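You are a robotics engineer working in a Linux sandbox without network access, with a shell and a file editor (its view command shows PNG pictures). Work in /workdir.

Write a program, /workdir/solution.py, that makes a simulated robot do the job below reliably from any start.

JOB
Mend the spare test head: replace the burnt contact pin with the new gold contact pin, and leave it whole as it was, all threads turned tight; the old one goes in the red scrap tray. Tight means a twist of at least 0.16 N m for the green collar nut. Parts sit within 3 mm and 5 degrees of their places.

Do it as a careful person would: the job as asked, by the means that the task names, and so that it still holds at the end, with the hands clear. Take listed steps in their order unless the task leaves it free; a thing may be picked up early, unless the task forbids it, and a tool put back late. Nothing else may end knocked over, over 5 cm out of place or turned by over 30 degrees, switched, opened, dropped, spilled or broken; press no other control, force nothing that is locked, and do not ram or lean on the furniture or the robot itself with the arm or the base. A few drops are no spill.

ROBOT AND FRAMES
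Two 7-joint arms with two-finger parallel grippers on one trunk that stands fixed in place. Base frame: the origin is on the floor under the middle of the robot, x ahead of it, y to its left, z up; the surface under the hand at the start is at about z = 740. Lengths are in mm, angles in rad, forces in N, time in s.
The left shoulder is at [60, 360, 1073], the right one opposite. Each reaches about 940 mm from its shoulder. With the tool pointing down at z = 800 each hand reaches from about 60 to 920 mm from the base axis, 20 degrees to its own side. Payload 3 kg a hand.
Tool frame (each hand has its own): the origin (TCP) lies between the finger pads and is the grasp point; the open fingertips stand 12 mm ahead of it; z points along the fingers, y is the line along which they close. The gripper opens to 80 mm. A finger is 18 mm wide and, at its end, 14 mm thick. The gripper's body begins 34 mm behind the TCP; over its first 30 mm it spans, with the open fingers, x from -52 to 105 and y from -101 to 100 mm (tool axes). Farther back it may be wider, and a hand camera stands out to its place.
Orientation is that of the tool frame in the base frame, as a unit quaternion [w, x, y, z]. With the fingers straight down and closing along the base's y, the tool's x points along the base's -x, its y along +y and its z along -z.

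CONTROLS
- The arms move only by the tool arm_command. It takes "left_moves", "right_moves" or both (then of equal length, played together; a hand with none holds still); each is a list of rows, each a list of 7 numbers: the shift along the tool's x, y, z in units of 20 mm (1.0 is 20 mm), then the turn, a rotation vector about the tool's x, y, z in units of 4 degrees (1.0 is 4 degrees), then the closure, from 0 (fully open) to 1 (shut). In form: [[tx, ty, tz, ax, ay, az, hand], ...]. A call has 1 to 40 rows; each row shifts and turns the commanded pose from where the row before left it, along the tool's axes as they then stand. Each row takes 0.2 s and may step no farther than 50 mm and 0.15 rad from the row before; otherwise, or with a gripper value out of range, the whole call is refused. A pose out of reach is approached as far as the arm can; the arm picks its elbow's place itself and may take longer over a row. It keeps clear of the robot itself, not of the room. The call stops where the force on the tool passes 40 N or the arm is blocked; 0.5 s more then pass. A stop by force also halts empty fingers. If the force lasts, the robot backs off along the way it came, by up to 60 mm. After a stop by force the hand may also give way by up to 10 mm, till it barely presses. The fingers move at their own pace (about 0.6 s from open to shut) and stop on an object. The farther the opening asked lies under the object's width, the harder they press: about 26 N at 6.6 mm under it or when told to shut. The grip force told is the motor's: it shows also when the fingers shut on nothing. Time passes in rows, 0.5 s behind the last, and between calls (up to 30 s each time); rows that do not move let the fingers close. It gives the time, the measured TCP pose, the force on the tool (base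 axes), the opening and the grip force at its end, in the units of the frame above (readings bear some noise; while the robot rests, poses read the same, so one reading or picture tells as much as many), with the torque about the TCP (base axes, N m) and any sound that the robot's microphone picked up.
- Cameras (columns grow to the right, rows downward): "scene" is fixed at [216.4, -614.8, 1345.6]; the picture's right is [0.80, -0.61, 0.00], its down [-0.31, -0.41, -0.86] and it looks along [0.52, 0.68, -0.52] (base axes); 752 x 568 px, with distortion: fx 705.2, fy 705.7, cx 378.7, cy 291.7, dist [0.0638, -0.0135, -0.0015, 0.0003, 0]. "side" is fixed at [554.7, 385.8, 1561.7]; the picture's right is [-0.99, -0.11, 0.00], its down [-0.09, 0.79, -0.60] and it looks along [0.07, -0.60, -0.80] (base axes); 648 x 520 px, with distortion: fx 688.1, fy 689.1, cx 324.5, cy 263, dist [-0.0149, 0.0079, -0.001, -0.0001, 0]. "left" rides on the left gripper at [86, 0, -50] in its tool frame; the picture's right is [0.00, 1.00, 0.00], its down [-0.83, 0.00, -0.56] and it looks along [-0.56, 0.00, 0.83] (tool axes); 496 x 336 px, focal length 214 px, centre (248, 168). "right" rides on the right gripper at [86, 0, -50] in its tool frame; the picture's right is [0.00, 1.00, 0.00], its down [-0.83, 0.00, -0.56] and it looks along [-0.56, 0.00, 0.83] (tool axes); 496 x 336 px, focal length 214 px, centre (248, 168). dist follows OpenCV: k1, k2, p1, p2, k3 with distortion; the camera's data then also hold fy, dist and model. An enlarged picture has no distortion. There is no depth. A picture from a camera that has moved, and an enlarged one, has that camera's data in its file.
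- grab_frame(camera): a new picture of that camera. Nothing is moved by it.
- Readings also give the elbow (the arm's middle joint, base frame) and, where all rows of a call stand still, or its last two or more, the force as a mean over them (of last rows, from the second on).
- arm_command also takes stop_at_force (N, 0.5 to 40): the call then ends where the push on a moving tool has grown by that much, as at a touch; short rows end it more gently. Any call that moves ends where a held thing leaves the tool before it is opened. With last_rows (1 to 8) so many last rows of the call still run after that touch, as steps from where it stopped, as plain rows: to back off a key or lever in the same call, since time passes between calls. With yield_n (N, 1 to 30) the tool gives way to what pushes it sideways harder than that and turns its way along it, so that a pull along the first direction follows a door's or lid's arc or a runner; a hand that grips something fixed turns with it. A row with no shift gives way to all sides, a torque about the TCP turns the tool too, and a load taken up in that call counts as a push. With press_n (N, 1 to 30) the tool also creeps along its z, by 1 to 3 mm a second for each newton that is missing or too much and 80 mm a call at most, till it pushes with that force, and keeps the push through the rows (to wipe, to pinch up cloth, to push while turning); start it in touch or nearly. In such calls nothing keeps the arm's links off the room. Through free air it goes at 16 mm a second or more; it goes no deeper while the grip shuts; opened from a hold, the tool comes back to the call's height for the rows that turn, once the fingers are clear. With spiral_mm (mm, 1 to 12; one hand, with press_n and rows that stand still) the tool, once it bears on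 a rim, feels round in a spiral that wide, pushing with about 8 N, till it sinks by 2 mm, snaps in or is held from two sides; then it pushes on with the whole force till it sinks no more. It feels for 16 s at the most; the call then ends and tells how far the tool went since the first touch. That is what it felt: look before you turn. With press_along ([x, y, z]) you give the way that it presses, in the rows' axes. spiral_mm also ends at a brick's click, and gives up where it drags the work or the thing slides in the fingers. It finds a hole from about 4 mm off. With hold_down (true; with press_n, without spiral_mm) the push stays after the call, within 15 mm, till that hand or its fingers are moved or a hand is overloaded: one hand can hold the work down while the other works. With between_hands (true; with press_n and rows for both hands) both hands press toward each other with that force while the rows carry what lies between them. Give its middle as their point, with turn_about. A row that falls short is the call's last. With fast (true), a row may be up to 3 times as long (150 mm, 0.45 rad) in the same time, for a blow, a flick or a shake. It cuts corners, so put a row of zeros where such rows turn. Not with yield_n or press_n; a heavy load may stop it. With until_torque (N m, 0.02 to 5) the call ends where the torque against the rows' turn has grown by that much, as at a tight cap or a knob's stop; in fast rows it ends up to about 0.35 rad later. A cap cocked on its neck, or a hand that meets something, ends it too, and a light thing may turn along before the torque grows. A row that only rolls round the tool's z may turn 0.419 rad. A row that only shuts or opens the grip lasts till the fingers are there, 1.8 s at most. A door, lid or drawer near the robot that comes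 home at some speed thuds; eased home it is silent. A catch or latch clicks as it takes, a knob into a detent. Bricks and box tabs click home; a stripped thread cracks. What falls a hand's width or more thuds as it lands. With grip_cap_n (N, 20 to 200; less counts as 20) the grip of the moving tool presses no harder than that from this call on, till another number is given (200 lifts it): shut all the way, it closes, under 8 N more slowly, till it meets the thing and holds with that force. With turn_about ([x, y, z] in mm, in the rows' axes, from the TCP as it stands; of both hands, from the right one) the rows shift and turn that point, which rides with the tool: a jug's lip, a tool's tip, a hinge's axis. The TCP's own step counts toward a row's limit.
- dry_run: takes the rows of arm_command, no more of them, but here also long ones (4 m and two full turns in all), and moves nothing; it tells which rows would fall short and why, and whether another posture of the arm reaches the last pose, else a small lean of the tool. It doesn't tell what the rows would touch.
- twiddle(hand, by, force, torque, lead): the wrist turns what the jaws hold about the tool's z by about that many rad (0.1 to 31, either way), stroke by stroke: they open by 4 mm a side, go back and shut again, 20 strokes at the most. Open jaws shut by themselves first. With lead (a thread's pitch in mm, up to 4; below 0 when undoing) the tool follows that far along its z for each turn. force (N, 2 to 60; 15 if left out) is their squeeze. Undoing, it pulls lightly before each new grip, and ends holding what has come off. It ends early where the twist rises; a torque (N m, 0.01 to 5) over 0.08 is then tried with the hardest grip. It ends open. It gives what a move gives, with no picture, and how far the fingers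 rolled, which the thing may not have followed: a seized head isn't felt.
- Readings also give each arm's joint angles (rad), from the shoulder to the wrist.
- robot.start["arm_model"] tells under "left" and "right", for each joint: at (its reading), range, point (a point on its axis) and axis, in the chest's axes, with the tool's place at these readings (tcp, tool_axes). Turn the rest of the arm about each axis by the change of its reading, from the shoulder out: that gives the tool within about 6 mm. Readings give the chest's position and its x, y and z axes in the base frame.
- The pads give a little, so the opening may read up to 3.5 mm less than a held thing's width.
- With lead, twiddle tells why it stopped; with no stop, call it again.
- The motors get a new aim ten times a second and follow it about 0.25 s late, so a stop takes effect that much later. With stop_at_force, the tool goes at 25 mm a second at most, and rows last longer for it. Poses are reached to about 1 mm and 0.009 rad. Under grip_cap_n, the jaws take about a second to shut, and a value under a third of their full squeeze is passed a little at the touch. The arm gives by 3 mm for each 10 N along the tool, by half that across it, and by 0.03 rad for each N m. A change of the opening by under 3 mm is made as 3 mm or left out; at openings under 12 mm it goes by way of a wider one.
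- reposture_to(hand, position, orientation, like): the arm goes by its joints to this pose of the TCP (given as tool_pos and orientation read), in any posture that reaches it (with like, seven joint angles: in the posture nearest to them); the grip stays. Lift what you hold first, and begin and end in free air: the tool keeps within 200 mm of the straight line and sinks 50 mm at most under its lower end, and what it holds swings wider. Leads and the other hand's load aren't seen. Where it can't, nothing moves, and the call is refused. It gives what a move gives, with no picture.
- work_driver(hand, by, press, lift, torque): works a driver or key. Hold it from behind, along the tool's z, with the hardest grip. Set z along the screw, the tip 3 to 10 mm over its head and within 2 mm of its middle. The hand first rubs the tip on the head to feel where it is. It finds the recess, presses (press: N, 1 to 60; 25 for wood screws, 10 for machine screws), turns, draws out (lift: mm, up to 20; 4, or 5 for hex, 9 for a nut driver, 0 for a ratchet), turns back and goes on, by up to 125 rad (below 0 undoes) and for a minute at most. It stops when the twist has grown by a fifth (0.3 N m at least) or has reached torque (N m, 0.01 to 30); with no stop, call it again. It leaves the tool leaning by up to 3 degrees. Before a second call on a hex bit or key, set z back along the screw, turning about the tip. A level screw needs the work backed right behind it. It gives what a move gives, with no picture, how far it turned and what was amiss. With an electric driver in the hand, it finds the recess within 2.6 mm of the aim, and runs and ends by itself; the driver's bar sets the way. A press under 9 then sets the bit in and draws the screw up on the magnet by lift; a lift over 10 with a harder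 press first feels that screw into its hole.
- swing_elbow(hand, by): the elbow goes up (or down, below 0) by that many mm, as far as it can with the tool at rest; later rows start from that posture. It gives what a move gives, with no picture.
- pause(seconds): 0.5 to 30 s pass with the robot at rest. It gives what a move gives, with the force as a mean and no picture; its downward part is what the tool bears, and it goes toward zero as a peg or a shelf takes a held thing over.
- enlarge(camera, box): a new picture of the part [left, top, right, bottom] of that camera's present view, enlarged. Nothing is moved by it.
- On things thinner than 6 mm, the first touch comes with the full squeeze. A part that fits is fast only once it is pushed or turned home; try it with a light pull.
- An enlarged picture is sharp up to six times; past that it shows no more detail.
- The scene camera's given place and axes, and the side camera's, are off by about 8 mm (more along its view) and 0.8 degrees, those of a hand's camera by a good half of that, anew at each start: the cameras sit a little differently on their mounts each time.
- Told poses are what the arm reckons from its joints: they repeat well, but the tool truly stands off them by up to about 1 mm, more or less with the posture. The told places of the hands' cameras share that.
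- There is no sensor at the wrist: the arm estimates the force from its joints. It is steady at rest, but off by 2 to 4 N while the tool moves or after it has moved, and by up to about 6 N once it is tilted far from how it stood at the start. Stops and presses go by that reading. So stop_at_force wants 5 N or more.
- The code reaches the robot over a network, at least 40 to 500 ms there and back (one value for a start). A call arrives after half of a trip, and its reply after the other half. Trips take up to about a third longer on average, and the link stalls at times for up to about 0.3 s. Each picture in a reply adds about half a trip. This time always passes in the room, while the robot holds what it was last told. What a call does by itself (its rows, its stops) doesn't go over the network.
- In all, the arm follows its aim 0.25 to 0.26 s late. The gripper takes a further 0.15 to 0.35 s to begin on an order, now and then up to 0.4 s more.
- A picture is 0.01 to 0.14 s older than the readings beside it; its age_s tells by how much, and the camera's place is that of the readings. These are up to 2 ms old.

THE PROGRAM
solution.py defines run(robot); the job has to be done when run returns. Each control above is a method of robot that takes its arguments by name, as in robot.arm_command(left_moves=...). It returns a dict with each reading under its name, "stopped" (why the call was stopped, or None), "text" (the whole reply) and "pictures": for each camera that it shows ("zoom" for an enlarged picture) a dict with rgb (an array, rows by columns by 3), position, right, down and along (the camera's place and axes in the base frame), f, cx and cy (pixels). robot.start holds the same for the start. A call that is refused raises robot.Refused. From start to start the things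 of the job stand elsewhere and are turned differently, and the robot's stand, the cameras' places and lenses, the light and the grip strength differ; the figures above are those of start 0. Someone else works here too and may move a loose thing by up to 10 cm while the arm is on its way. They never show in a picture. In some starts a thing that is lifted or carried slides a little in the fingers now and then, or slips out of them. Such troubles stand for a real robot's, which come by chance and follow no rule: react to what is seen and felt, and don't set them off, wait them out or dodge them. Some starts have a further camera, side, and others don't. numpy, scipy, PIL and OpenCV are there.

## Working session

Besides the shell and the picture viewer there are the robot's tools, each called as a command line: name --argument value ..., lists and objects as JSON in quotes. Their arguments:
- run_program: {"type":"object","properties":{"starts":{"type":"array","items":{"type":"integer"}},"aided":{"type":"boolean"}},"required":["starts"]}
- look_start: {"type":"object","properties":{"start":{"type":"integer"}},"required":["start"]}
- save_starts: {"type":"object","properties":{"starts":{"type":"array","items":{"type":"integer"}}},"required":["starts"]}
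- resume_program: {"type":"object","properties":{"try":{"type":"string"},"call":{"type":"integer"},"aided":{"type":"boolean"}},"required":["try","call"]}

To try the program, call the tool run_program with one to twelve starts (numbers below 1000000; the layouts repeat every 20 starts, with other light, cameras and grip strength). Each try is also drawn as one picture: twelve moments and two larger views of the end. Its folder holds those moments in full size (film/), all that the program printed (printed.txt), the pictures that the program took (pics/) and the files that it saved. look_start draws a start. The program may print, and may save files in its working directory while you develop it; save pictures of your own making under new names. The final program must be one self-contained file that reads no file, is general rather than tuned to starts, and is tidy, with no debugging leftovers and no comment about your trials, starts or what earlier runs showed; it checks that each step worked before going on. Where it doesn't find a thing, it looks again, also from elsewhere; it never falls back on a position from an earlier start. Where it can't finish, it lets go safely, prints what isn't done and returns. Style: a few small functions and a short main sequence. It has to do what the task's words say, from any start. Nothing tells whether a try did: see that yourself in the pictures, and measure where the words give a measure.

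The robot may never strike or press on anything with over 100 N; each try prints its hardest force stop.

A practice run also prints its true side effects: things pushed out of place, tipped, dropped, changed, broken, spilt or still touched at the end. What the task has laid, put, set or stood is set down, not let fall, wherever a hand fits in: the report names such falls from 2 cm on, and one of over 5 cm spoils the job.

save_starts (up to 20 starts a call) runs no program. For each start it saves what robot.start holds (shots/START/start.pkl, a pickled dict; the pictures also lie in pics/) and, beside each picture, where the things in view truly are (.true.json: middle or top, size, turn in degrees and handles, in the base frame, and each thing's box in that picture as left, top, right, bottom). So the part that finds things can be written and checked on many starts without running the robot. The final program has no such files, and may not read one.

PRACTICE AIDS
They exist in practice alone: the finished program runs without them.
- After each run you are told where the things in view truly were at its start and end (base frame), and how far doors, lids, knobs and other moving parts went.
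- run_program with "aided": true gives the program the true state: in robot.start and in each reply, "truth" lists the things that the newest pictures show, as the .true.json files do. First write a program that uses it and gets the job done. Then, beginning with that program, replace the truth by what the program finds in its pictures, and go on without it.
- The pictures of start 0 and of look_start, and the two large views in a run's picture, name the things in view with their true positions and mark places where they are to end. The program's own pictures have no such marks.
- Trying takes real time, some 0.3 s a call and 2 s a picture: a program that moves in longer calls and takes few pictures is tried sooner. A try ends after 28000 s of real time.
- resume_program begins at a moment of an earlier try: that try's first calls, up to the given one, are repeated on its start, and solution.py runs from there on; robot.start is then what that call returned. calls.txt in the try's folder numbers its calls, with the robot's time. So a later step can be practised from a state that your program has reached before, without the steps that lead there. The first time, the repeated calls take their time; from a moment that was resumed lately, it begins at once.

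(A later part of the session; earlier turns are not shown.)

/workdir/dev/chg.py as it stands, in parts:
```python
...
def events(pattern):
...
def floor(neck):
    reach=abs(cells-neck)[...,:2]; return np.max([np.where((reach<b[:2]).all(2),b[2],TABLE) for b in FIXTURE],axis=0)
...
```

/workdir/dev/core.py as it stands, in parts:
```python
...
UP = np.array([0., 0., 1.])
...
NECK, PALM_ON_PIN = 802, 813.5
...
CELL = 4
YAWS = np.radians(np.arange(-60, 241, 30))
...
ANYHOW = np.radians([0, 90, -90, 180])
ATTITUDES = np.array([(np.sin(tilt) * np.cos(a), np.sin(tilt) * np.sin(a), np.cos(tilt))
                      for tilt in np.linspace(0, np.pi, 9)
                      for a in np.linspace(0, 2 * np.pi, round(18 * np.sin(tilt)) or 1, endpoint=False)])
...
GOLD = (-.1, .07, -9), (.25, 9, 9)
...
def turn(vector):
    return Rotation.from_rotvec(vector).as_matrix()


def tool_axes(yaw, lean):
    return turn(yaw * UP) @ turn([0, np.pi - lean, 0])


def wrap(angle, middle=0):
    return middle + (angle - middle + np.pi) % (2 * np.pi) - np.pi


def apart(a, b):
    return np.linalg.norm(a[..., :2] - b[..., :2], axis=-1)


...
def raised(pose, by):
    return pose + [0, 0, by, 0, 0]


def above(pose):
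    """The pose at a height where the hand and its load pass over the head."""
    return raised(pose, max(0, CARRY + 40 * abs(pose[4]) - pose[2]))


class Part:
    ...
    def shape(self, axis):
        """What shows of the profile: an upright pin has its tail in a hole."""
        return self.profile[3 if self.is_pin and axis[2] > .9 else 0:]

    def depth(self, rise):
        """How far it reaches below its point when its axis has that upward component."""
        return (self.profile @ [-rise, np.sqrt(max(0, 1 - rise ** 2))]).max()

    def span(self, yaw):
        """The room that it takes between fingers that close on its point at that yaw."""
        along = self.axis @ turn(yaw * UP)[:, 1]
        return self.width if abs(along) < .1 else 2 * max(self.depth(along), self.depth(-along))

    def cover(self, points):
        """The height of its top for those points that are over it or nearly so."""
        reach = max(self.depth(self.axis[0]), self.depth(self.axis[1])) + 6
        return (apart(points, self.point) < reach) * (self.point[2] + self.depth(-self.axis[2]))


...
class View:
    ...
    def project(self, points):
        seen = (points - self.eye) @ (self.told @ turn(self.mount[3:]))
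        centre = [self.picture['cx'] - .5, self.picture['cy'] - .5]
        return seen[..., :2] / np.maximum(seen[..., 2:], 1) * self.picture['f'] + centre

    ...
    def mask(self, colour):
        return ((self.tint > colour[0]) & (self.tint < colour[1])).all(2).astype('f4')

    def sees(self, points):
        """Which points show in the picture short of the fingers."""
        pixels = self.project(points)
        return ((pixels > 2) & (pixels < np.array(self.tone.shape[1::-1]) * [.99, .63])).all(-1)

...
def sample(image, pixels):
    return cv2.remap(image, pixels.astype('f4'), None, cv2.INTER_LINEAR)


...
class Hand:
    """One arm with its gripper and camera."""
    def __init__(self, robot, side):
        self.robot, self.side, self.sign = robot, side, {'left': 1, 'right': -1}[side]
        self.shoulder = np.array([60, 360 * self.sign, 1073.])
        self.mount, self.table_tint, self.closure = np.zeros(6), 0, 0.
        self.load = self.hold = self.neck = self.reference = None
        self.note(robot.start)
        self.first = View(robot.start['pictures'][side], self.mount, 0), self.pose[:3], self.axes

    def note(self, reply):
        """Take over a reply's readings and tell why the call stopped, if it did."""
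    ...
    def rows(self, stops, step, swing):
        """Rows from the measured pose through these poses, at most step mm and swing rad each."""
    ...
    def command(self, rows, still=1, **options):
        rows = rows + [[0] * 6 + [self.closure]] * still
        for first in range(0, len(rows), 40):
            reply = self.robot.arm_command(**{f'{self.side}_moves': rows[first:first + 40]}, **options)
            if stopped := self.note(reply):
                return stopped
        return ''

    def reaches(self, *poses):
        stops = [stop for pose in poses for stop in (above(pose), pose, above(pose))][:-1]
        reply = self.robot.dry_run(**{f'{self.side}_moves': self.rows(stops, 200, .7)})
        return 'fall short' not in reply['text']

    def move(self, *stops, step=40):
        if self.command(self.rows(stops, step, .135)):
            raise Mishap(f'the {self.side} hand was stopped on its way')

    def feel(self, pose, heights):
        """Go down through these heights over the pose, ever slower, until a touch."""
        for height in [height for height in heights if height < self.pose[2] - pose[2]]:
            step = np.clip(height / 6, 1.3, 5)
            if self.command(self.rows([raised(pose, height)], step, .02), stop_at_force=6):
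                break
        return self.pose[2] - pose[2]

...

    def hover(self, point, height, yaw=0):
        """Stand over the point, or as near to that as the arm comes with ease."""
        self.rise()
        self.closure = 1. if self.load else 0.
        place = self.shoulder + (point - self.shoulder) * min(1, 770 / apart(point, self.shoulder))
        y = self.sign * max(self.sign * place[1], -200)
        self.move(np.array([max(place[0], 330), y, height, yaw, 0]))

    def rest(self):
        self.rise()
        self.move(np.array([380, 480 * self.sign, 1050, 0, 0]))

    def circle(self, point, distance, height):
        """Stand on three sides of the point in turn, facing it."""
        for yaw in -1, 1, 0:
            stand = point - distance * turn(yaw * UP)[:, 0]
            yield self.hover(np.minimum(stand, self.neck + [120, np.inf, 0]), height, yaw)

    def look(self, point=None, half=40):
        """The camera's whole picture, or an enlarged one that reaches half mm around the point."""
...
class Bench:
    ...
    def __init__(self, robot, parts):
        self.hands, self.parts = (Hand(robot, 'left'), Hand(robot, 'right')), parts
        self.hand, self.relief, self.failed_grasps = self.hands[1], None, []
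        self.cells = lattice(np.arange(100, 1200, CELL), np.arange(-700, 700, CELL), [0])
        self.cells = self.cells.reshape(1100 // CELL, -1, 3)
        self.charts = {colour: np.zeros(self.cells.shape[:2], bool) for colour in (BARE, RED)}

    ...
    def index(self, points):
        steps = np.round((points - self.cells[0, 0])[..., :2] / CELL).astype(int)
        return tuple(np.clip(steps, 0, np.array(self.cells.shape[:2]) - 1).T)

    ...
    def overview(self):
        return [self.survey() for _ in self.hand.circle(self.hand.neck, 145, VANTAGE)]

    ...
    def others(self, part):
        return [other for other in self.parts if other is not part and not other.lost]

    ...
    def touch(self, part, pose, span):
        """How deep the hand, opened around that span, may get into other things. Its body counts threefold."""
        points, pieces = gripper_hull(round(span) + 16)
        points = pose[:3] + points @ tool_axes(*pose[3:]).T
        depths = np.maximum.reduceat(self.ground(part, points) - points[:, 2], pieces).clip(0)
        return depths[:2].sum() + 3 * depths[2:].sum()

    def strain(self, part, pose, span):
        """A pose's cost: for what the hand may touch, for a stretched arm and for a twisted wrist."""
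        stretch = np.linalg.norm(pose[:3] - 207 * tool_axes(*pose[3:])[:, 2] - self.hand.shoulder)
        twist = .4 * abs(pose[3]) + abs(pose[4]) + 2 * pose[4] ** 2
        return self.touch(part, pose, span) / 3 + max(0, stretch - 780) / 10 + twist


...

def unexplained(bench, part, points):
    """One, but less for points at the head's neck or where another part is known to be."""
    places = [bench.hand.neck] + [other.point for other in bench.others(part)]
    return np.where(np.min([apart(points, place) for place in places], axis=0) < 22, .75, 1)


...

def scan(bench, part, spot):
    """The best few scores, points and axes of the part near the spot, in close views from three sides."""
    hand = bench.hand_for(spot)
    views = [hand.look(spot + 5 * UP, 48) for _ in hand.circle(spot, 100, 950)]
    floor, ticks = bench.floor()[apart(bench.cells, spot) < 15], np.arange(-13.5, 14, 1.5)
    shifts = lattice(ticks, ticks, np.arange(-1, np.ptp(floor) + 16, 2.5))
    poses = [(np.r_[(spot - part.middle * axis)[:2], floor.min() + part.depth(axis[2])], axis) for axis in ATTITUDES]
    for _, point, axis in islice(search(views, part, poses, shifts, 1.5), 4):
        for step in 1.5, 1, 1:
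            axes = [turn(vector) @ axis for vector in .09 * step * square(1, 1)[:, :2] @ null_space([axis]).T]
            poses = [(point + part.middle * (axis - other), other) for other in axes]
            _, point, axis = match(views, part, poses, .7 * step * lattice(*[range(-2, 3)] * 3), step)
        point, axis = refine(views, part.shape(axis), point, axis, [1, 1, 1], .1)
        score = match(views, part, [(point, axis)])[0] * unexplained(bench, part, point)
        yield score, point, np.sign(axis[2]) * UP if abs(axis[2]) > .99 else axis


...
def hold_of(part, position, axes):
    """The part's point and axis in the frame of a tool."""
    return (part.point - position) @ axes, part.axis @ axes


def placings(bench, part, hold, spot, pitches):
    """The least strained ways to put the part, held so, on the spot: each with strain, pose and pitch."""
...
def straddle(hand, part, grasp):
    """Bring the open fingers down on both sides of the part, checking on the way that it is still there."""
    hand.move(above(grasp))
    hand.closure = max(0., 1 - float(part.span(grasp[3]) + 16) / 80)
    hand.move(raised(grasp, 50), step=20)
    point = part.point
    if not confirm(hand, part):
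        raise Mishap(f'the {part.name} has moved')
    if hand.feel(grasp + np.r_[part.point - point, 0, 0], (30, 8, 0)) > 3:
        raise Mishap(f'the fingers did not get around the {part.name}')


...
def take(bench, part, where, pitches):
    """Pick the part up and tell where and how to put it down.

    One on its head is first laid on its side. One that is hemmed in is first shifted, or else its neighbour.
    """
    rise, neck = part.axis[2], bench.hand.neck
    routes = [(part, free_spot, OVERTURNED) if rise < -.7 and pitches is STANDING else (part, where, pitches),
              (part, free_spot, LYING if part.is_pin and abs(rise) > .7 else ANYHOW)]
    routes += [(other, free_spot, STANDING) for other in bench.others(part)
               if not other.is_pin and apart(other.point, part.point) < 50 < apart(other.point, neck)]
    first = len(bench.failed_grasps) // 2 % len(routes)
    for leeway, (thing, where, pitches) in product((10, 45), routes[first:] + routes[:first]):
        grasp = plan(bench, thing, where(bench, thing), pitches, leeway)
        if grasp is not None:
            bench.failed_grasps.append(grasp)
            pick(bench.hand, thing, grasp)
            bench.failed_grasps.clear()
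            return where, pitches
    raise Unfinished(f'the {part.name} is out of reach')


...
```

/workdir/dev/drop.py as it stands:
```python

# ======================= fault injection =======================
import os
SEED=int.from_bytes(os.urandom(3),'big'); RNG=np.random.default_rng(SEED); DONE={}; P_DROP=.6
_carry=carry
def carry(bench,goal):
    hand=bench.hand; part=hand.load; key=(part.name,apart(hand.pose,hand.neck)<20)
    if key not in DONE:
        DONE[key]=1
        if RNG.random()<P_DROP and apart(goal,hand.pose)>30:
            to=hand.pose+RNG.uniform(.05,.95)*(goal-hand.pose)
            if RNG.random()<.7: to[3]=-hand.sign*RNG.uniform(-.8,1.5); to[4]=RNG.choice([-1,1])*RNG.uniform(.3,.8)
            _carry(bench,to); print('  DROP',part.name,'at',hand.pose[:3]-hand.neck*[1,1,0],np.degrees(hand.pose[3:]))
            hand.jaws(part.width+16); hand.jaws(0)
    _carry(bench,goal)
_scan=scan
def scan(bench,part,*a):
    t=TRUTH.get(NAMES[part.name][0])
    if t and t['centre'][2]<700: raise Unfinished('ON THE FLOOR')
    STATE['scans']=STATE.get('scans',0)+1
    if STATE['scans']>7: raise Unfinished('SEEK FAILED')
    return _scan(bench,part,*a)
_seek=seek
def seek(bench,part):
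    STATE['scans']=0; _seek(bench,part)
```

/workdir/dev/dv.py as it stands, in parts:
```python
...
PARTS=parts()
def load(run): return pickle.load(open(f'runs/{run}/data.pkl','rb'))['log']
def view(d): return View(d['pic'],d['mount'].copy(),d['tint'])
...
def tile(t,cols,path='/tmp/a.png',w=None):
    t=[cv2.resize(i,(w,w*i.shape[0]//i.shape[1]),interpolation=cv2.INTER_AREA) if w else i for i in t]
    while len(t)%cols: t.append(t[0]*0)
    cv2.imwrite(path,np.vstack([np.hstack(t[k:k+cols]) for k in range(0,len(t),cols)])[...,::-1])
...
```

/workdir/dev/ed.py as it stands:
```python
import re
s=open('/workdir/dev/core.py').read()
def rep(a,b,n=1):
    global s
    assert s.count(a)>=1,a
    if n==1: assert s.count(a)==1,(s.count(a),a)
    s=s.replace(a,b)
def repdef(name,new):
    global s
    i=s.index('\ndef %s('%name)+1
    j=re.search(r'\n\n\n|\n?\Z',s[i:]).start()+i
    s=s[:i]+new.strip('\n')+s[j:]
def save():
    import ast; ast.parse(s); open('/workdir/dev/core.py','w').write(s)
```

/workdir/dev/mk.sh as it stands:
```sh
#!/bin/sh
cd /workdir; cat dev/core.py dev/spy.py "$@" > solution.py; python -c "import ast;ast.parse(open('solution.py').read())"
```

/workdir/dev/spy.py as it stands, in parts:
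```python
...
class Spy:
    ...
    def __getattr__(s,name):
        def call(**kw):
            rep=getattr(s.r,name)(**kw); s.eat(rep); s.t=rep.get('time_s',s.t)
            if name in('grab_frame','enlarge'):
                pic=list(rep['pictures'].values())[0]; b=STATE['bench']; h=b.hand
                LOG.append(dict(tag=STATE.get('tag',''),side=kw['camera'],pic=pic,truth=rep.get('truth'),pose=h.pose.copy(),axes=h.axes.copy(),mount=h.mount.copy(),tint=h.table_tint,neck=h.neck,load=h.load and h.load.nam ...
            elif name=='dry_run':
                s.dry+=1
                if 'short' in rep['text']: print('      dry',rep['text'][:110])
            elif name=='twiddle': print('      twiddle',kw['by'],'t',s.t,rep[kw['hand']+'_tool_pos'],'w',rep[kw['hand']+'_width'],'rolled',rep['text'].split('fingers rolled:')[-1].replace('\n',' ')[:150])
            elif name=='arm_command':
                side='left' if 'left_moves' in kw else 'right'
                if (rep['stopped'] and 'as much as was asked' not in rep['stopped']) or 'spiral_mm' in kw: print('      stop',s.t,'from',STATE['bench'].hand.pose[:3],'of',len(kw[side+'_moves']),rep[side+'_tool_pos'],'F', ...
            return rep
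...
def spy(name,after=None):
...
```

View /tmp/a.png

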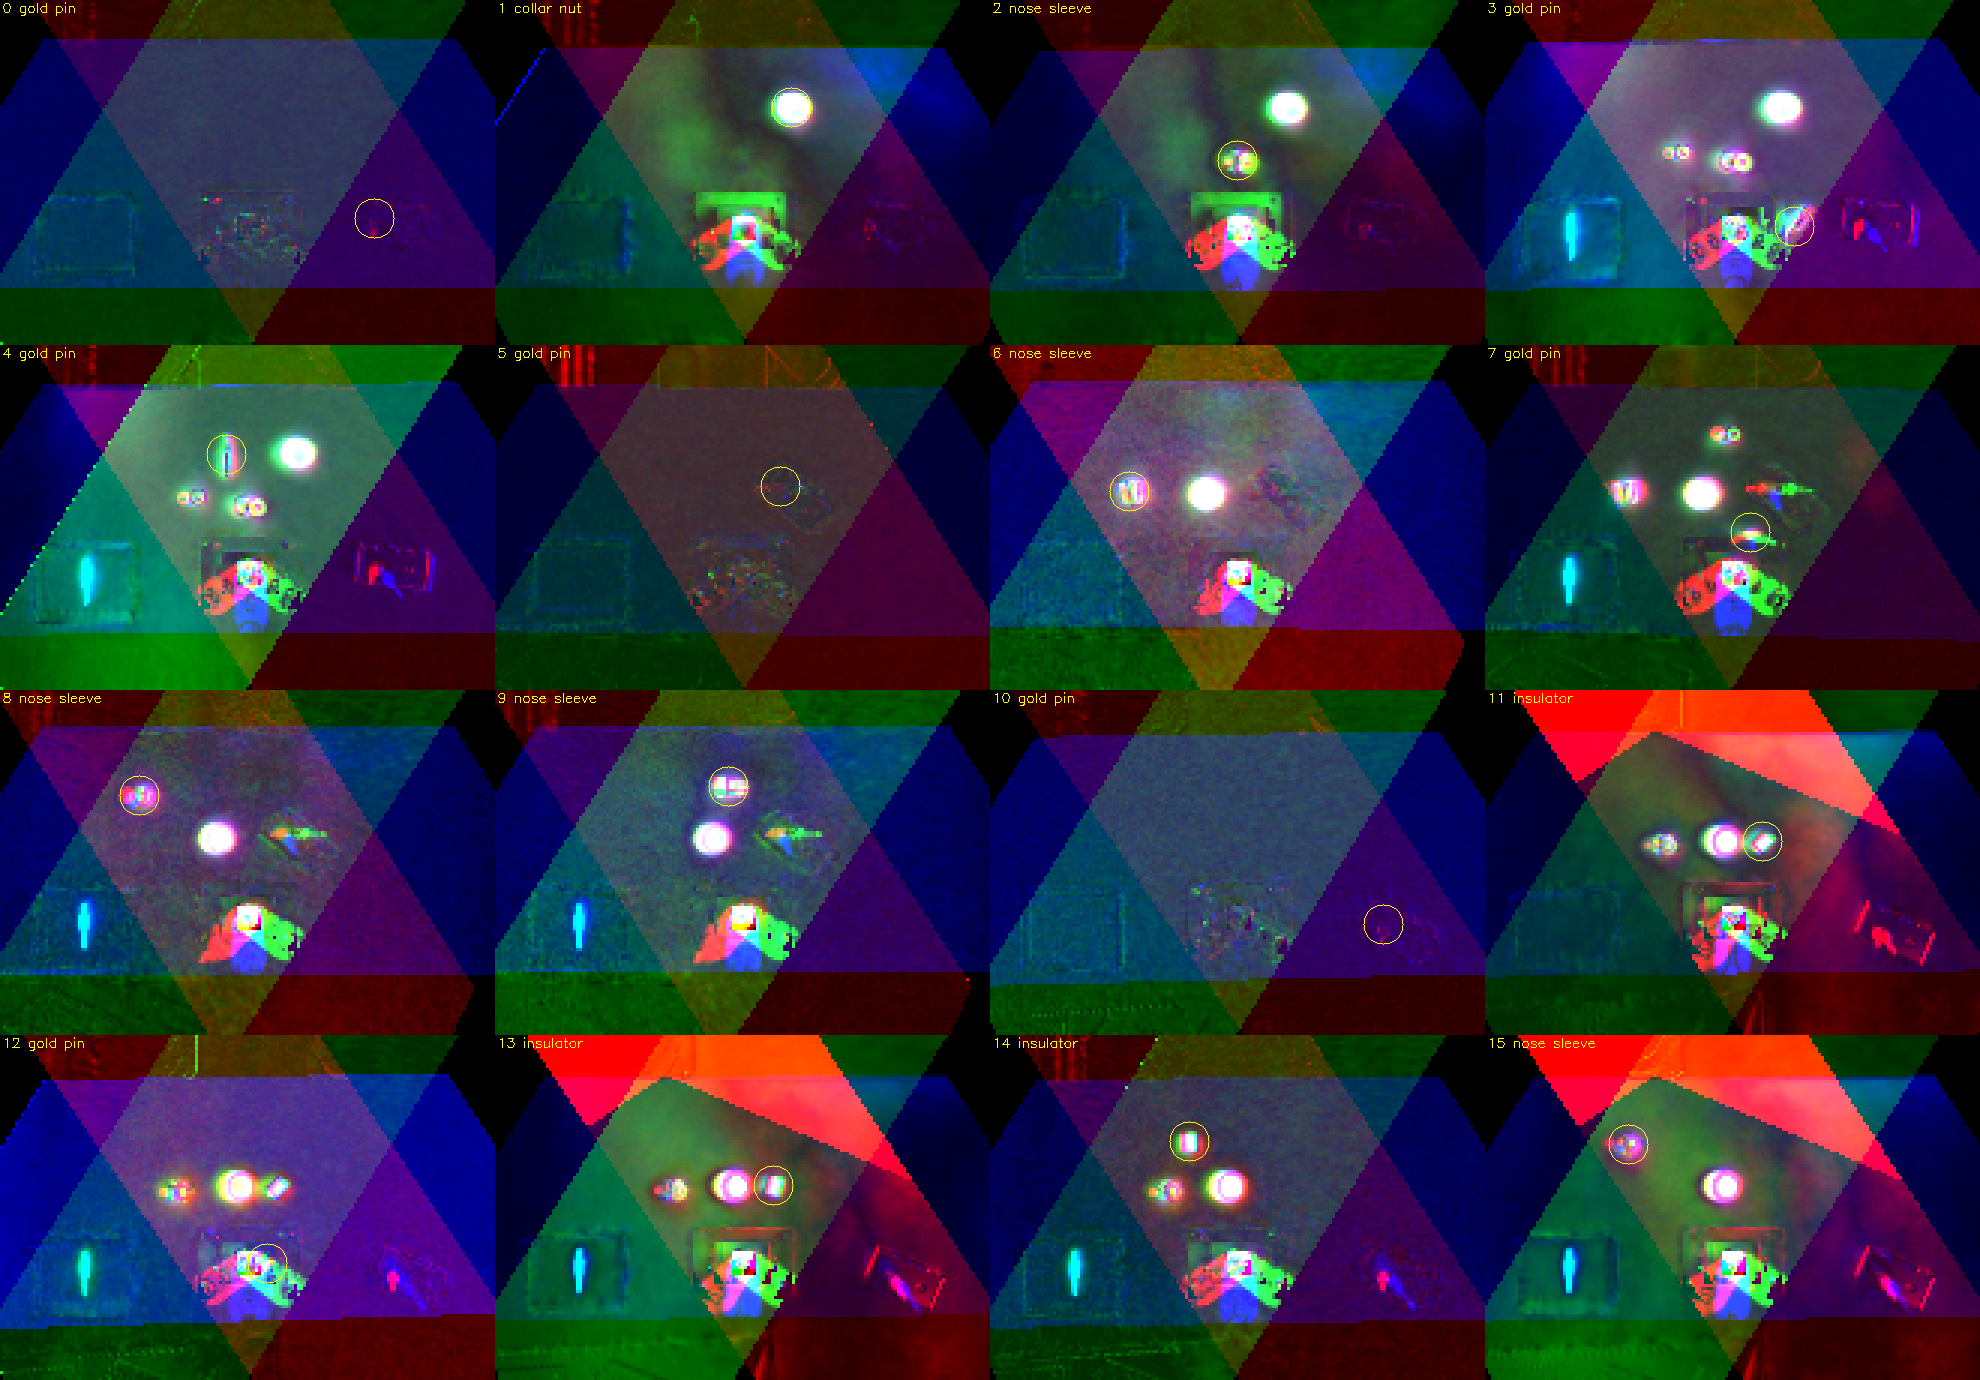

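```bash
cd /workdir && cat > dev/chg2.py <<'E'
import sys; sys.path.insert(0,'dev')
from chg import *
E=pickle.load(open('dev/events.pkl','rb'))
def run(e,lifts=(10,32),thr=.2,power=2,hp=True,gold=3,sig=8,low=.2,rn=30,pad=10,wit=2):
    fl=floor(e['neck']); P=np.concatenate([cells+(fl+l)[...,None]*UP for l in lifts]); votes=seen=0
    for o,n in zip(e['O'],e['N']):
        px=n.project(P); both=n.sees(P)&o.sees(P); d=sample(n.tone,px)-sample(o.tone,o.project(P))
        if hp: d=d-np.median(d[both],axis=0)
        ch=abs(d).max(2)>thr
        if e['part']=='gold pin': ch=np.maximum(ch*.5,gold*sample(n.mask(GOLD),px))
        votes=votes+both*ch; seen=seen+both
    s=(votes/np.maximum(seen,wit))**power
    for name,pt,ax in e['others']:
        p=PARTS[name]; s[apart(P,pt)<max(p.depth(ax[0]),p.depth(-ax[0]),p.depth(ax[1]),p.depth(-ax[1]))+pad]*=low
    s[apart(P,e['neck'])<rn]*=low
    s=cv2.GaussianBlur(s,(0,0),sig/CELL)*np.tile(e['relief']<=NECK,(len(lifts),1)); R=[]
    for _ in range(6):
        spot=P.reshape(-1,3)[s.argmax()]; R.append((s.max(),apart(spot,e['true']))); s[apart(P,spot)<25]=0
    k=next((i for i,r in enumerate(R) if r[1]<14),9); other=max(r[0] for r in R if r[1]>=14)
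    return '%d:%2.0f:%.1f'%(k,min(r[1] for r in R),R[min(k,5)][0]/other)
for e in E: e['O']=[view(d) for d in e['old']]; e['N']=[view(d) for d in e['new']]
if __name__=='__main__':
    print(' '*30,' '.join('%-8s'%(e['part'].split()[-1][:4]+str(e['tilt'])) for e in E))
    for par in sys.argv[1:]:
        print('%-30s'%par,' '.join(run(e,**eval('dict(%s)'%par)) for e in E),flush=True)
E
python dev/chg2.py "" "lifts=(10,)" thr=.15 thr=.3 power=1 power=3 hp=0 gold=1 sig=6 low=.1 "lifts=(10,25)"; python - <<'E'
import sys; sys.path.insert(0,'/workdir/dev')
from dv import *
L=load('023_start19')
for i in list(range(0,11))+[44,45,46]: d=L[i]; print(i,d['side'],d['tag'],d['pose'][:3],np.degrees(d['pose'][3:]))
E
```

```text
                               pin0     nut180   slee0    pin81    pin90    pin0     slee95   pin0     slee180  slee95   pin0     insu90   pin0     insu90   insu90   slee0   
                               0: 3:2.3 0: 3:2.1 0: 8:2.2 0: 5:1.6 0:11:2.0 0: 5:3.3 0: 7:2.1 0: 1:11.8 0: 8:1.3 0: 6:1.9 0: 1:2.7 0: 1:1.9 0: 6:1.9 0: 2:1.3 0: 4:1.6 2: 2:0.9
lifts=(10,)                    1:10:0.7 0: 3:2.1 0: 8:2.2 0: 5:1.6 0:11:2.0 9:15:0.3 0: 7:2.1 0: 3:6.1 0: 8:1.5 0: 6:1.9 1: 9:0.8 0: 1:1.9 1: 7:0.9 0: 2:1.3 0: 4:2.8 1: 6:0.9
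thr=.15                        0: 3:2.3 0: 3:1.7 0: 8:2.5 0: 5:1.6 0:11:2.0 0: 5:3.3 0: 4:2.4 0: 1:11.9 0: 8:1.7 0: 6:1.7 0: 1:2.7 0: 1:1.1 0: 6:1.9 0: 2:1.1 0: 4:1.6 0: 4:1.1
thr=.3                         0: 3:2.3 0: 3:2.4 0: 8:1.5 0: 5:1.7 0:11:2.0 0: 5:3.4 0: 7:1.6 0: 1:11.8 0: 8:1.1 0: 7:1.7 0: 1:2.7 0: 3:1.8 0: 6:2.0 0: 2:1.3 0: 1:2.0 3: 6:0.6
power=1                        0: 6:1.5 0: 3:1.7 0: 8:1.4 0: 1:1.6 0:11:1.6 0: 1:2.3 0: 7:1.5 0: 1:5.1 0: 8:1.2 0: 6:1.5 0: 5:1.6 0: 1:1.3 1: 6:0.9 0: 2:1.3 0: 4:1.6 0: 4:1.0
power=3                        0: 3:4.0 0: 3:2.3 0: 8:2.5 0: 5:2.1 0:11:2.4 0: 5:4.7 0: 7:2.4 0: 1:25.8 0: 8:1.1 0: 6:2.1 0: 1:4.8 0: 1:2.8 0: 6:4.4 0: 2:1.3 0: 4:1.6 2: 2:0.7
hp=0                           0: 3:2.3 0: 3:2.0 0: 8:2.2 0: 5:1.7 0:11:2.0 0: 5:3.3 0: 9:1.8 0: 1:11.8 0: 8:1.5 0:10:1.3 0: 1:2.7 0: 1:2.0 0: 6:2.1 0: 2:1.2 0: 4:1.4 2: 6:0.8
gold=1                         0: 3:2.3 0: 3:2.1 0: 8:2.2 0: 5:1.6 0:11:2.0 0: 5:2.6 0: 7:2.1 0: 1:3.2 0: 8:1.3 0: 6:1.9 0: 1:2.7 0: 1:1.9 0: 6:1.2 0: 2:1.3 0: 4:1.6 2: 2:0.9
sig=6                          0: 3:2.6 0: 3:1.9 0: 8:2.2 0: 1:2.3 0:11:2.1 0: 5:3.7 0: 9:1.8 0: 1:12.3 0: 8:1.0 0:10:1.4 0: 1:3.0 0: 1:2.1 0: 6:2.3 0: 2:1.2 0: 4:1.4 2: 6:0.8
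low=.1                         0: 3:2.3 0: 3:2.1 0: 8:2.2 0: 5:1.6 0:11:2.0 0: 5:3.3 0: 7:2.1 0: 1:11.8 0: 8:1.3 0: 6:1.9 0: 1:2.7 0: 1:1.9 0: 6:1.7 0: 2:1.3 0: 4:1.6 2: 2:0.9
lifts=(10,25)                  0:12:1.6 0: 3:2.1 0: 8:2.2 0: 5:1.6 0:11:2.0 0: 5:1.7 0: 7:2.1 0: 1:11.8 0: 1:1.7 0: 6:1.9 0:10:2.2 0: 1:1.9 0: 5:1.6 0: 2:1.3 0: 4:1.9 1: 6:0.9
0 right find_head:test head [ 520.1  -39.5 1000. ] [0. 0.]
1 right find_head:test head [ 520.1  -39.5 1000. ] [0. 0.]
2 right calibrate:test head [594.7 -16.5 949.5] [ 0.   -0.11]
3 right calibrate:test head [624.8 -16.9 900.6] [-46.01  -0.15]
4 right calibrate:test head [634.4 -16.1 880.1] [ 0.46 -0.12]
5 right calibrate:test head [634.7 -16.  890.4] [80.18  0.09]
6 right calibrate:test head [613.7 -16.5 919.4] [28.24  0.19]
7 right calibrate:test head [588.5  61.1 968.5] [-23.77  -0.02]
8 right calibrate:test head [ 571.9 -133.7 1000.8] [57.23  0.1 ]
9 right calibrate:test head [ 504.3  -10.4 1000. ] [ 0.   -0.23]
10 left find_head:test head [520.  -40.1 999.7] [ 0. -0.]
44 right changes:insulator [572.3 111.8 999.5] [-57.39   0.12]
45 right changes:insulator [ 571.  -133.8  999.2] [57.39  0.21]
46 right changes:insulator [505.8  -9.6 999.5] [-0.11  0.11]
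```

```bash
cd /workdir && cat dev/core.py > solution.py && cat >> solution.py <<'E'

def run(robot):
    np.set_printoptions(precision=2,suppress=True,linewidth=200)
    print(robot.start['text'][:1500])
    r=robot.grab_frame(camera='right'); robot.start['pictures']=r['pictures']
    h=Hand(robot,'right'); log=[]
    class R:
        def __getattr__(s,n):
            def f(**k):
                r=getattr(robot,n)(**k); print(n,r.get('right_tool_pos'),r.get('right_joint angles'),r.get('right_elbow'),r.get('stopped'),r['text'].split('chest axes')[-1][60:460]); return r
            return f
    h.robot=R()
    h.command([]); print(h.pose)
    h.command(h.rows([h.pose*[1,1,1,0,0]],40,.135)); print(h.pose)
    h.command(h.rows([raised(h.pose,1050-h.pose[2])],40,.135)); print(h.pose)
    h.command(h.rows([h.pose*[1,1,1,0,0]],40,.135)); print(h.pose)
    h.note(h.robot.reposture_to(hand='right',position=[380,-480,1050],orientation=[0,0,1,0],like=[0.12, 0.161, 0.086, 1.82, -0.014, 1.162, 0.211])); print(h.pose)
    h.hover(np.array([450,0,0]),900); print(h.pose)
E
python -c "
import pickle;d=pickle.load(open('shots/0/start.pkl','rb'));print(d['arm_model']['right'])"
```

```text
{'at': [0.12043, 0.16005, 0.08535, 1.82038, -0.01396, 1.16291, 0.21206], 'range': [[-2.86234, 2.86234], [-1.72788, 1.72788], [-2.86234, 2.86234], [0.10472, 3.03687], [-2.86234, 2.86234], [-0.57596, 3.12414], [-3.64774, 2.07694]], 'point': [[60.0, -360.0, 0.0], [60.0, -360.0, 0.0], [110.0, -354.0, 312.0], [189.7, -337.2, 298.9], [566.6, -257.9, 221.8], [566.6, -257.9, 221.8], [652.5, -239.5, 114.7]], 'axis': [[0.0, 0.0, 1.0], [-0.1201, 0.9928, 0.0], [0.1582, 0.0191, 0.9872], [-0.2032, 0.979, 0.0136], [0.8972, 0.1918, -0.3977], [-0.2086, 0.978, 0.0008], [-0.0013, 0.0006, -1.0]], 'slides': [False, False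, False, False, False, False, False], 'tcp': [652.4, -239.4, 14.7], 'tool_axes': [[-1.0, 0.0018, 0.0013], [0.0018, 1.0, 0.0006], [-0.0013, 0.0006, -1.0]]}
```

resume_program --try "023_start17" --call 310

```text
start 17: the program ran to its end; ended at 878 s after 7 calls; force stops 0; side effects: none; picture: runs/024_start17/film.png
truly, at the start (base frame, mm): gold contact pin middle [538.0, 158.0, 775.0], turned -96.0 degrees; steel nose sleeve middle [550.0, -10.0, 817.0], turned -90.0 degrees; green collar nut middle [550.0, -10.0, 803.0], turned -90.0 degrees; burnt contact pin middle [550.0, -10.0, 817.0], turned -90.0 degrees; red scrap tray top [560.0, -230.0, 744.0], turned -90.0 degrees; spare pin block middle [541.0, 180.0, 750.0], turned -96.0 degrees; leaflet middle [818.0, -194.0, 873.0], turned -87.0 degrees; red scrap tray middle [560.0, -230.0, 752.0], turned -90.0 degrees
truly, at the end (base frame, mm): gold contact pin middle [550.0, -10.0, 817.0], turned 145.0 degrees; white pin insulator middle [448.0, -85.0, 753.0], turned -89.0 degrees; steel nose sleeve middle [461.0, -12.0, 755.0], turned -115.0 degrees; green collar nut middle [390.0, 54.0, 749.0], turned 47.0 degrees; burnt contact pin middle [562.0, -229.0, 750.0], turned -89.0 degrees; red scrap tray top [560.0, -230.0, 744.0], turned -90.0 degrees; spare pin block middle [541.0, 181.0, 750.0], turned -96.0 degrees; red scrap tray middle [560.0, -230.0, 752.0], turned -90.0 degrees; leaflet middle [818.0, -194.0, 873.0], turned -87.0 degrees
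time_s: 862.5
left_tool_pos: [379.6, 480.2, 1052.2]
left_orientation: [0.0, 0.0, 1.0, 0.003]
left_wrist_force: [-0.8, 0.8, 1.4]
left_moment: [-0.11, -0.15, -0.01]
left_width: 80.0
left_finger_force: 0.0
left_joint angles: [-0.133, -0.651, -0.215, 2.719, -0.155, 1.066, -0.229]
left_elbow: [-69.0, 360.9, 1373.0]
right_tool_pos: [539.3, -9.9, 921.4]
right_orientation: [0.384, -0.001, 0.923, 0.0]
right_wrist_force: [0.0, -1.5, -1.4]
right_moment: [0.22, 0.02, 0.02]
right_width: 27.9
right_finger_force: 0.1
right_joint angles: [-1.662, -0.639, 2.532, 1.953, 2.133, -0.374, -1.192]
right_elbow: [128.9, -123.1, 1286.0]
right joints allow a turn about the tool's z of: [3.84, -2.618]
chest position: [-0.0, 0.0, 1073.0]
chest axes: [[1.0, 0.0, 0.0], [0.0, 1.0, 0.0], [0.0, 0.0, 1.0]]
arm_command [539.3, -10.0, 921.3] [-1.66, -0.639, 2.531, 1.953, 2.133, -0.374, -1.19] [128.9, -123.1, 1286.0] None 
[539.3  -10.   921.3    0.     0.79]
arm_command [538.8, -10.8, 920.2] [-2.103, -0.59, 2.854, 1.672, 2.742, -0.569, -2.019] [203.0, -164.2, 1291.0] None 
[538.8  -10.8  920.2    0.01   0.52]
arm_command [538.1, -11.2, 933.1] [-2.042, -0.578, 2.754, 1.667, 2.859, -0.571, -2.126] [195.1, -162.9, 1296.0] None 
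[538.1  -11.2  933.1    0.01   0.52]
arm_command [538.2, -11.6, 932.1] [-2.042, -0.579, 2.754, 1.669, 2.859, -0.571, -2.124] [195.1, -162.9, 1296.0] None 
[538.2  -11.6  932.1    0.01   0.52]
reposture_to [379.9, -479.9, 1050.4] [-0.763, -0.682, 0.386, 2.717, 0.272, 1.084, -0.592] [-19.9, -240.8, 1366.9] None 
[ 379.9 -479.9 1050.4    0.     0. ]
arm_command [451.2, -0.3, 898.9] [-1.323, -0.456, 2.066, 2.253, 0.604, 0.757, 0.325] [87.2, -172.9, 1339.0] None , 1.0]]
[451.2  -0.3 898.9   0.   -0. ]
```

```bash
cd /workdir && python dev/chg2.py pad=6 pad=6,thr=.17 pad=6,thr=.17,rn=25 && cat > /tmp/e.py <<'E'
import sys; sys.path.insert(0,'/workdir/dev')
import ed; from ed import *
rep('''        stops = [stop for pose in poses for stop in (above(pose), pose, above(pose))][:-1]
        reply = self.robot.dry_run(**{f'{self.side}_moves': self.rows(stops, 200, .7)})
''','''        """Whether the arm can go down to each of these poses and be righted again after the last."""
        stops = [stop for pose in poses for stop in (above(pose), pose, above(pose))]
        rows = self.rows(stops + [stops[-1] * [1, 1, 1, 0, 0]], 200, .7)
        reply = self.robot.dry_run(**{f'{self.side}_moves': rows})
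''')
i=ed.s.index("    def hover(self"); j=ed.s.index("    def circle(self")
ed.s=ed.s[:i]+'''    def travel(self, pose):
        """Go to a pose in free air. An arm that has run into the ends of its joints is first unwound."""
        self.rise()
        self.move(pose)
        if (abs(self.pose - pose) > [20, 20, 20, .1, .1]).any():
            self.note(self.robot.reposture_to(hand=self.side, position=self.home[:3].tolist(), orientation=[0, 0, 1, 0],
                                              like=self.robot.start[f'{self.side}_joint angles']))
            self.move(pose)

    def hover(self, point, height, yaw=0):
        """Stand over the point, or as near to that as the arm comes with ease."""
        self.rise()
        self.closure = 1. if self.load else 0.
        place = self.shoulder + (point - self.shoulder) * min(1, 770 / apart(point, self.shoulder))
        y = self.sign * max(self.sign * place[1], -200)
        self.travel(np.array([max(place[0], 330), y, height, yaw, 0]))

'''+ed.s[j:]
rep('''        """Go to a pose in free air. An arm that has run into the ends of its joints is first unwound."""
        self.rise()
''','''        """Go to a pose in free air. An arm that has run into the ends of its joints is first unwound."""
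''')
rep('''    def circle(self''','''    def rest(self):
        self.rise()
        self.travel(self.home)

    def circle(self''')
rep("        self.shoulder = np.array([60, 360 * self.sign, 1073.])\n","        self.shoulder = np.array([60, 360 * self.sign, 1073.])\n        self.home = np.array([380, 480 * self.sign, 1050, 0, 0])\n")
rep("self.hand, self.relief, self.failed_grasps = self.hands[1], None, []","self.hand, self.relief, self.failed_grasps = self.hands[0], None, []")
rep("        return tuple(np.clip(steps, 0, np.array(self.cells.shape[:2]) - 1).T)","        return tuple(np.moveaxis(steps.clip(0, np.array(self.cells.shape[:2]) - 1), -1, 0))")
i=ed.s.index("def unexplained("); j=ed.s.index("def scan(")
ed.s=ed.s[:i]+'''def occupied(bench, part, points):
    """Which points are at the head's neck or where another part is known to be."""
    return np.any([apart(points, bench.hand.neck) < 28] + [other.cover(points) for other in bench.others(part)], 0)


def changes(bench, part):
    """The spots where the bench differs most from how it first looked, or where gold shows if that is sought."""
    points = np.concatenate([bench.cells + (bench.floor() + lift)[..., None] * UP for lift in (10, 32)])
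    votes = witnesses = 0
    for old, new in zip(bench.hand.reference, bench.overview()):
        seen, pixels = old.sees(points) & new.sees(points), new.project(points)
        change = sample(new.tone, pixels) - sample(old.tone, old.project(points))
        changed = abs(change - np.median(change[seen], axis=0)).max(2) > .17
        votes += seen * np.maximum(changed, 6 * (part.colour == GOLD) * sample(new.mask(GOLD), pixels))
        witnesses += seen
    strength = (votes / np.maximum(witnesses, 2)) ** 2 * np.where(occupied(bench, part, points), .2, 1)
    strength = cv2.GaussianBlur(strength, (0, 0), 8 / CELL) * (bench.relief[bench.index(points)] <= NECK)
    for _ in range(6):
        spot = points.reshape(-1, 3)[strength.argmax()]
        strength[apart(points, spot) < 25] = 0
        yield spot


'''+ed.s[j:]
rep("[0] * unexplained(bench, part, point)","[0] * (.75 if occupied(bench, part, point) else 1)")
rep("hand.look(spot + 5 * UP, 48)","hand.look(spot, 50)")
repdef('plan','''
def grasps(bench, part, anyhow):
    """Tool poses that have the part between the fingers: square to its axis, or anyhow."""
    sign, rise = bench.hand.sign, part.axis[2]
    yaws = list(-sign * YAWS) if anyhow or abs(rise) == 1 else []
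    if abs(rise) < 1:
        yaws += list(wrap(np.arctan2(part.axis[1], part.axis[0]) + [0, np.pi], -1.6 * sign))
    leans = np.radians([0] if part.threaded else range(-45, 31, 15))
    for yaw, lean, shift in product(yaws, leans, (0, -6, 6) if anyhow else (0,)):
        heights = (part.point[2], part.point[2] - part.depth(rise) + 12 * np.cos(lean) + 9 * abs(np.sin(lean)) + 2,
                   part.threaded * PALM_ON_PIN, anyhow * (part.point[2] + part.depth(-rise) - 12))
        yield np.r_[(part.point + turn(yaw * UP) @ [shift, 0, 0])[:2], max(heights), yaw, lean]


def plan(bench, part, spot, pitches, leeway):
    """The least strained grasp that gets the part to the spot and touches nothing by more than the leeway."""
    costs, options = [], []
    for grasp in grasps(bench, part, pitches is ANYHOW):
        span, retries = part.span(grasp[3]), sum(abs(grasp - old)[3:].max() < .2 for old in bench.failed_grasps)
        if bench.touch(part, grasp, span) <= max(0, part.highest_grip() - grasp[2]) + leeway:
            cost = bench.strain(part, grasp, span) + apart(grasp, part.point) / 6 + span / 20 + 4 * retries
            costs.append((cost, grasp))
    for cost, grasp in sorted(costs, key=lambda option: option[0])[:70]:
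        hold = hold_of(part, grasp[:3], tool_axes(*grasp[3:]))
        options += [(cost + way[0], grasp, way[1]) for way in placings(bench, part, hold, spot, pitches)]
    options.sort(key=lambda option: option[0])
    return next((grasp for _, grasp, end in options[:40] if bench.hand.reaches(grasp, end)), None)
''')
rep('''    def span(self, yaw):''','''    def highest_grip(self):
        """The greatest height of the tool at which the fingertips still get hold of it."""
        return self.point[2] + max(self.middle * self.axis[2] + 14, 5)

    def span(self, yaw):''')
rep("""    if hand.feel(grasp + np.r_[part.point - point, 0, 0], (30, 8, 0)) > 3:
""","""    grasp = grasp + np.r_[part.point - point, 0, 0]
    if hand.feel(grasp, (30, 8, 0)) > max(3, part.highest_grip() - grasp[2]):
""")
rep("product((10, 45),","product((0, 35),")
save()
E
python /tmp/e.py; awk 'length>115{print FILENAME": "FNR": "length}' dev/core.py; sh dev/mk.sh dev/drop.py
```

```text
                               pin0     nut180   slee0    pin81    pin90    pin0     slee95   pin0     slee180  slee95   pin0     insu90   pin0     insu90   insu90   slee0   
pad=6                          0: 3:2.3 0: 3:2.1 0: 8:2.2 0: 5:1.6 0:11:2.0 0: 5:3.3 0: 7:2.1 0: 1:11.8 0: 8:1.3 0: 6:1.9 0: 1:2.7 0: 1:1.9 0: 6:1.9 0: 2:1.3 0: 4:1.6 2: 2:0.9
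pad=6,thr=.17                  0: 3:2.3 0: 3:1.8 0: 8:2.4 0: 5:1.6 0:11:2.0 0: 5:3.3 0: 4:2.1 0: 1:11.9 0: 8:1.6 0: 6:1.9 0: 1:2.7 0: 1:1.9 0: 6:1.9 0: 2:1.3 0: 4:1.6 1: 2:1.0
pad=6,thr=.17,rn=25            0: 3:2.3 0: 3:1.8 0: 8:2.0 0: 5:1.6 0:11:2.0 0: 5:3.3 0: 4:2.0 0: 1:11.9 0: 8:1.6 0: 6:1.9 0: 1:2.7 0: 1:1.8 0: 3:3.1 0: 2:1.3 0: 4:1.6 1: 2:1.0
dev/core.py: 370: 120
dev/core.py: 568: 117
```

```bash
cd /workdir && cat > /tmp/e.py <<'E'
import sys; sys.path.insert(0,'/workdir/dev')
import ed; from ed import *
rep('''    def highest_grip(self):
        """The greatest height of the tool at which the fingertips still get hold of it."""
        return self.point[2] + max(self.middle * self.axis[2] + 14, 5)
''','''    def slack(self, grasp):
        """How far above this grasp the fingertips would still get hold of it."""
        return max(3, self.point[2] + 14 - 8 * abs(self.axis[2]) - grasp[2])
''')
rep("<= max(0, part.highest_grip() - grasp[2]) + leeway","< part.slack(grasp) + leeway")
rep("> max(3, part.highest_grip() - grasp[2]):","> part.slack(grasp):")
rep("""            self.note(self.robot.reposture_to(hand=self.side, position=self.home[:3].tolist(), orientation=[0, 0, 1, 0],
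                                              like=self.robot.start[f'{self.side}_joint angles']))
""","""            home = dict(position=self.home[:3].tolist(), orientation=[0, 0, 1, 0])
            like = list(self.robot.start[f'{self.side}_joint angles'])
            self.note(self.robot.reposture_to(hand=self.side, like=like, **home))
""")
rep("""    poses = [(np.r_[(spot - part.middle * axis)[:2], floor.min() + part.depth(axis[2])], axis) for axis in ATTITUDES]
""","""    poses = [(np.r_[(spot - part.middle * axis)[:2], floor.min() + part.depth(axis[2])], axis)
             for axis in ATTITUDES]
""")
save()
s=open('/workdir/dev/spy.py').read()
s=s.replace("""            elif name=='twiddle':""","""            elif name=='reposture_to': print('      REPOSTURE',s.t,STATE['bench'].hand.pose)
            elif name=='twiddle':""")
s=s.replace("""                if (rep['stopped'] and 'as much as was asked' not in rep['stopped']) or""","""                if 'short' in rep['text'] and not rep['stopped']: print('      fell short',s.t,rep[side+'_tool_pos'],rep['text'].split('chest axes')[1][60:260].replace('\\n',' '))
                if (rep['stopped'] and 'as much as was asked' not in rep['stopped']) or""")
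open('/workdir/dev/spy.py','w').write(s)
E
python /tmp/e.py; sh dev/mk.sh
```

```text
(no output)
```

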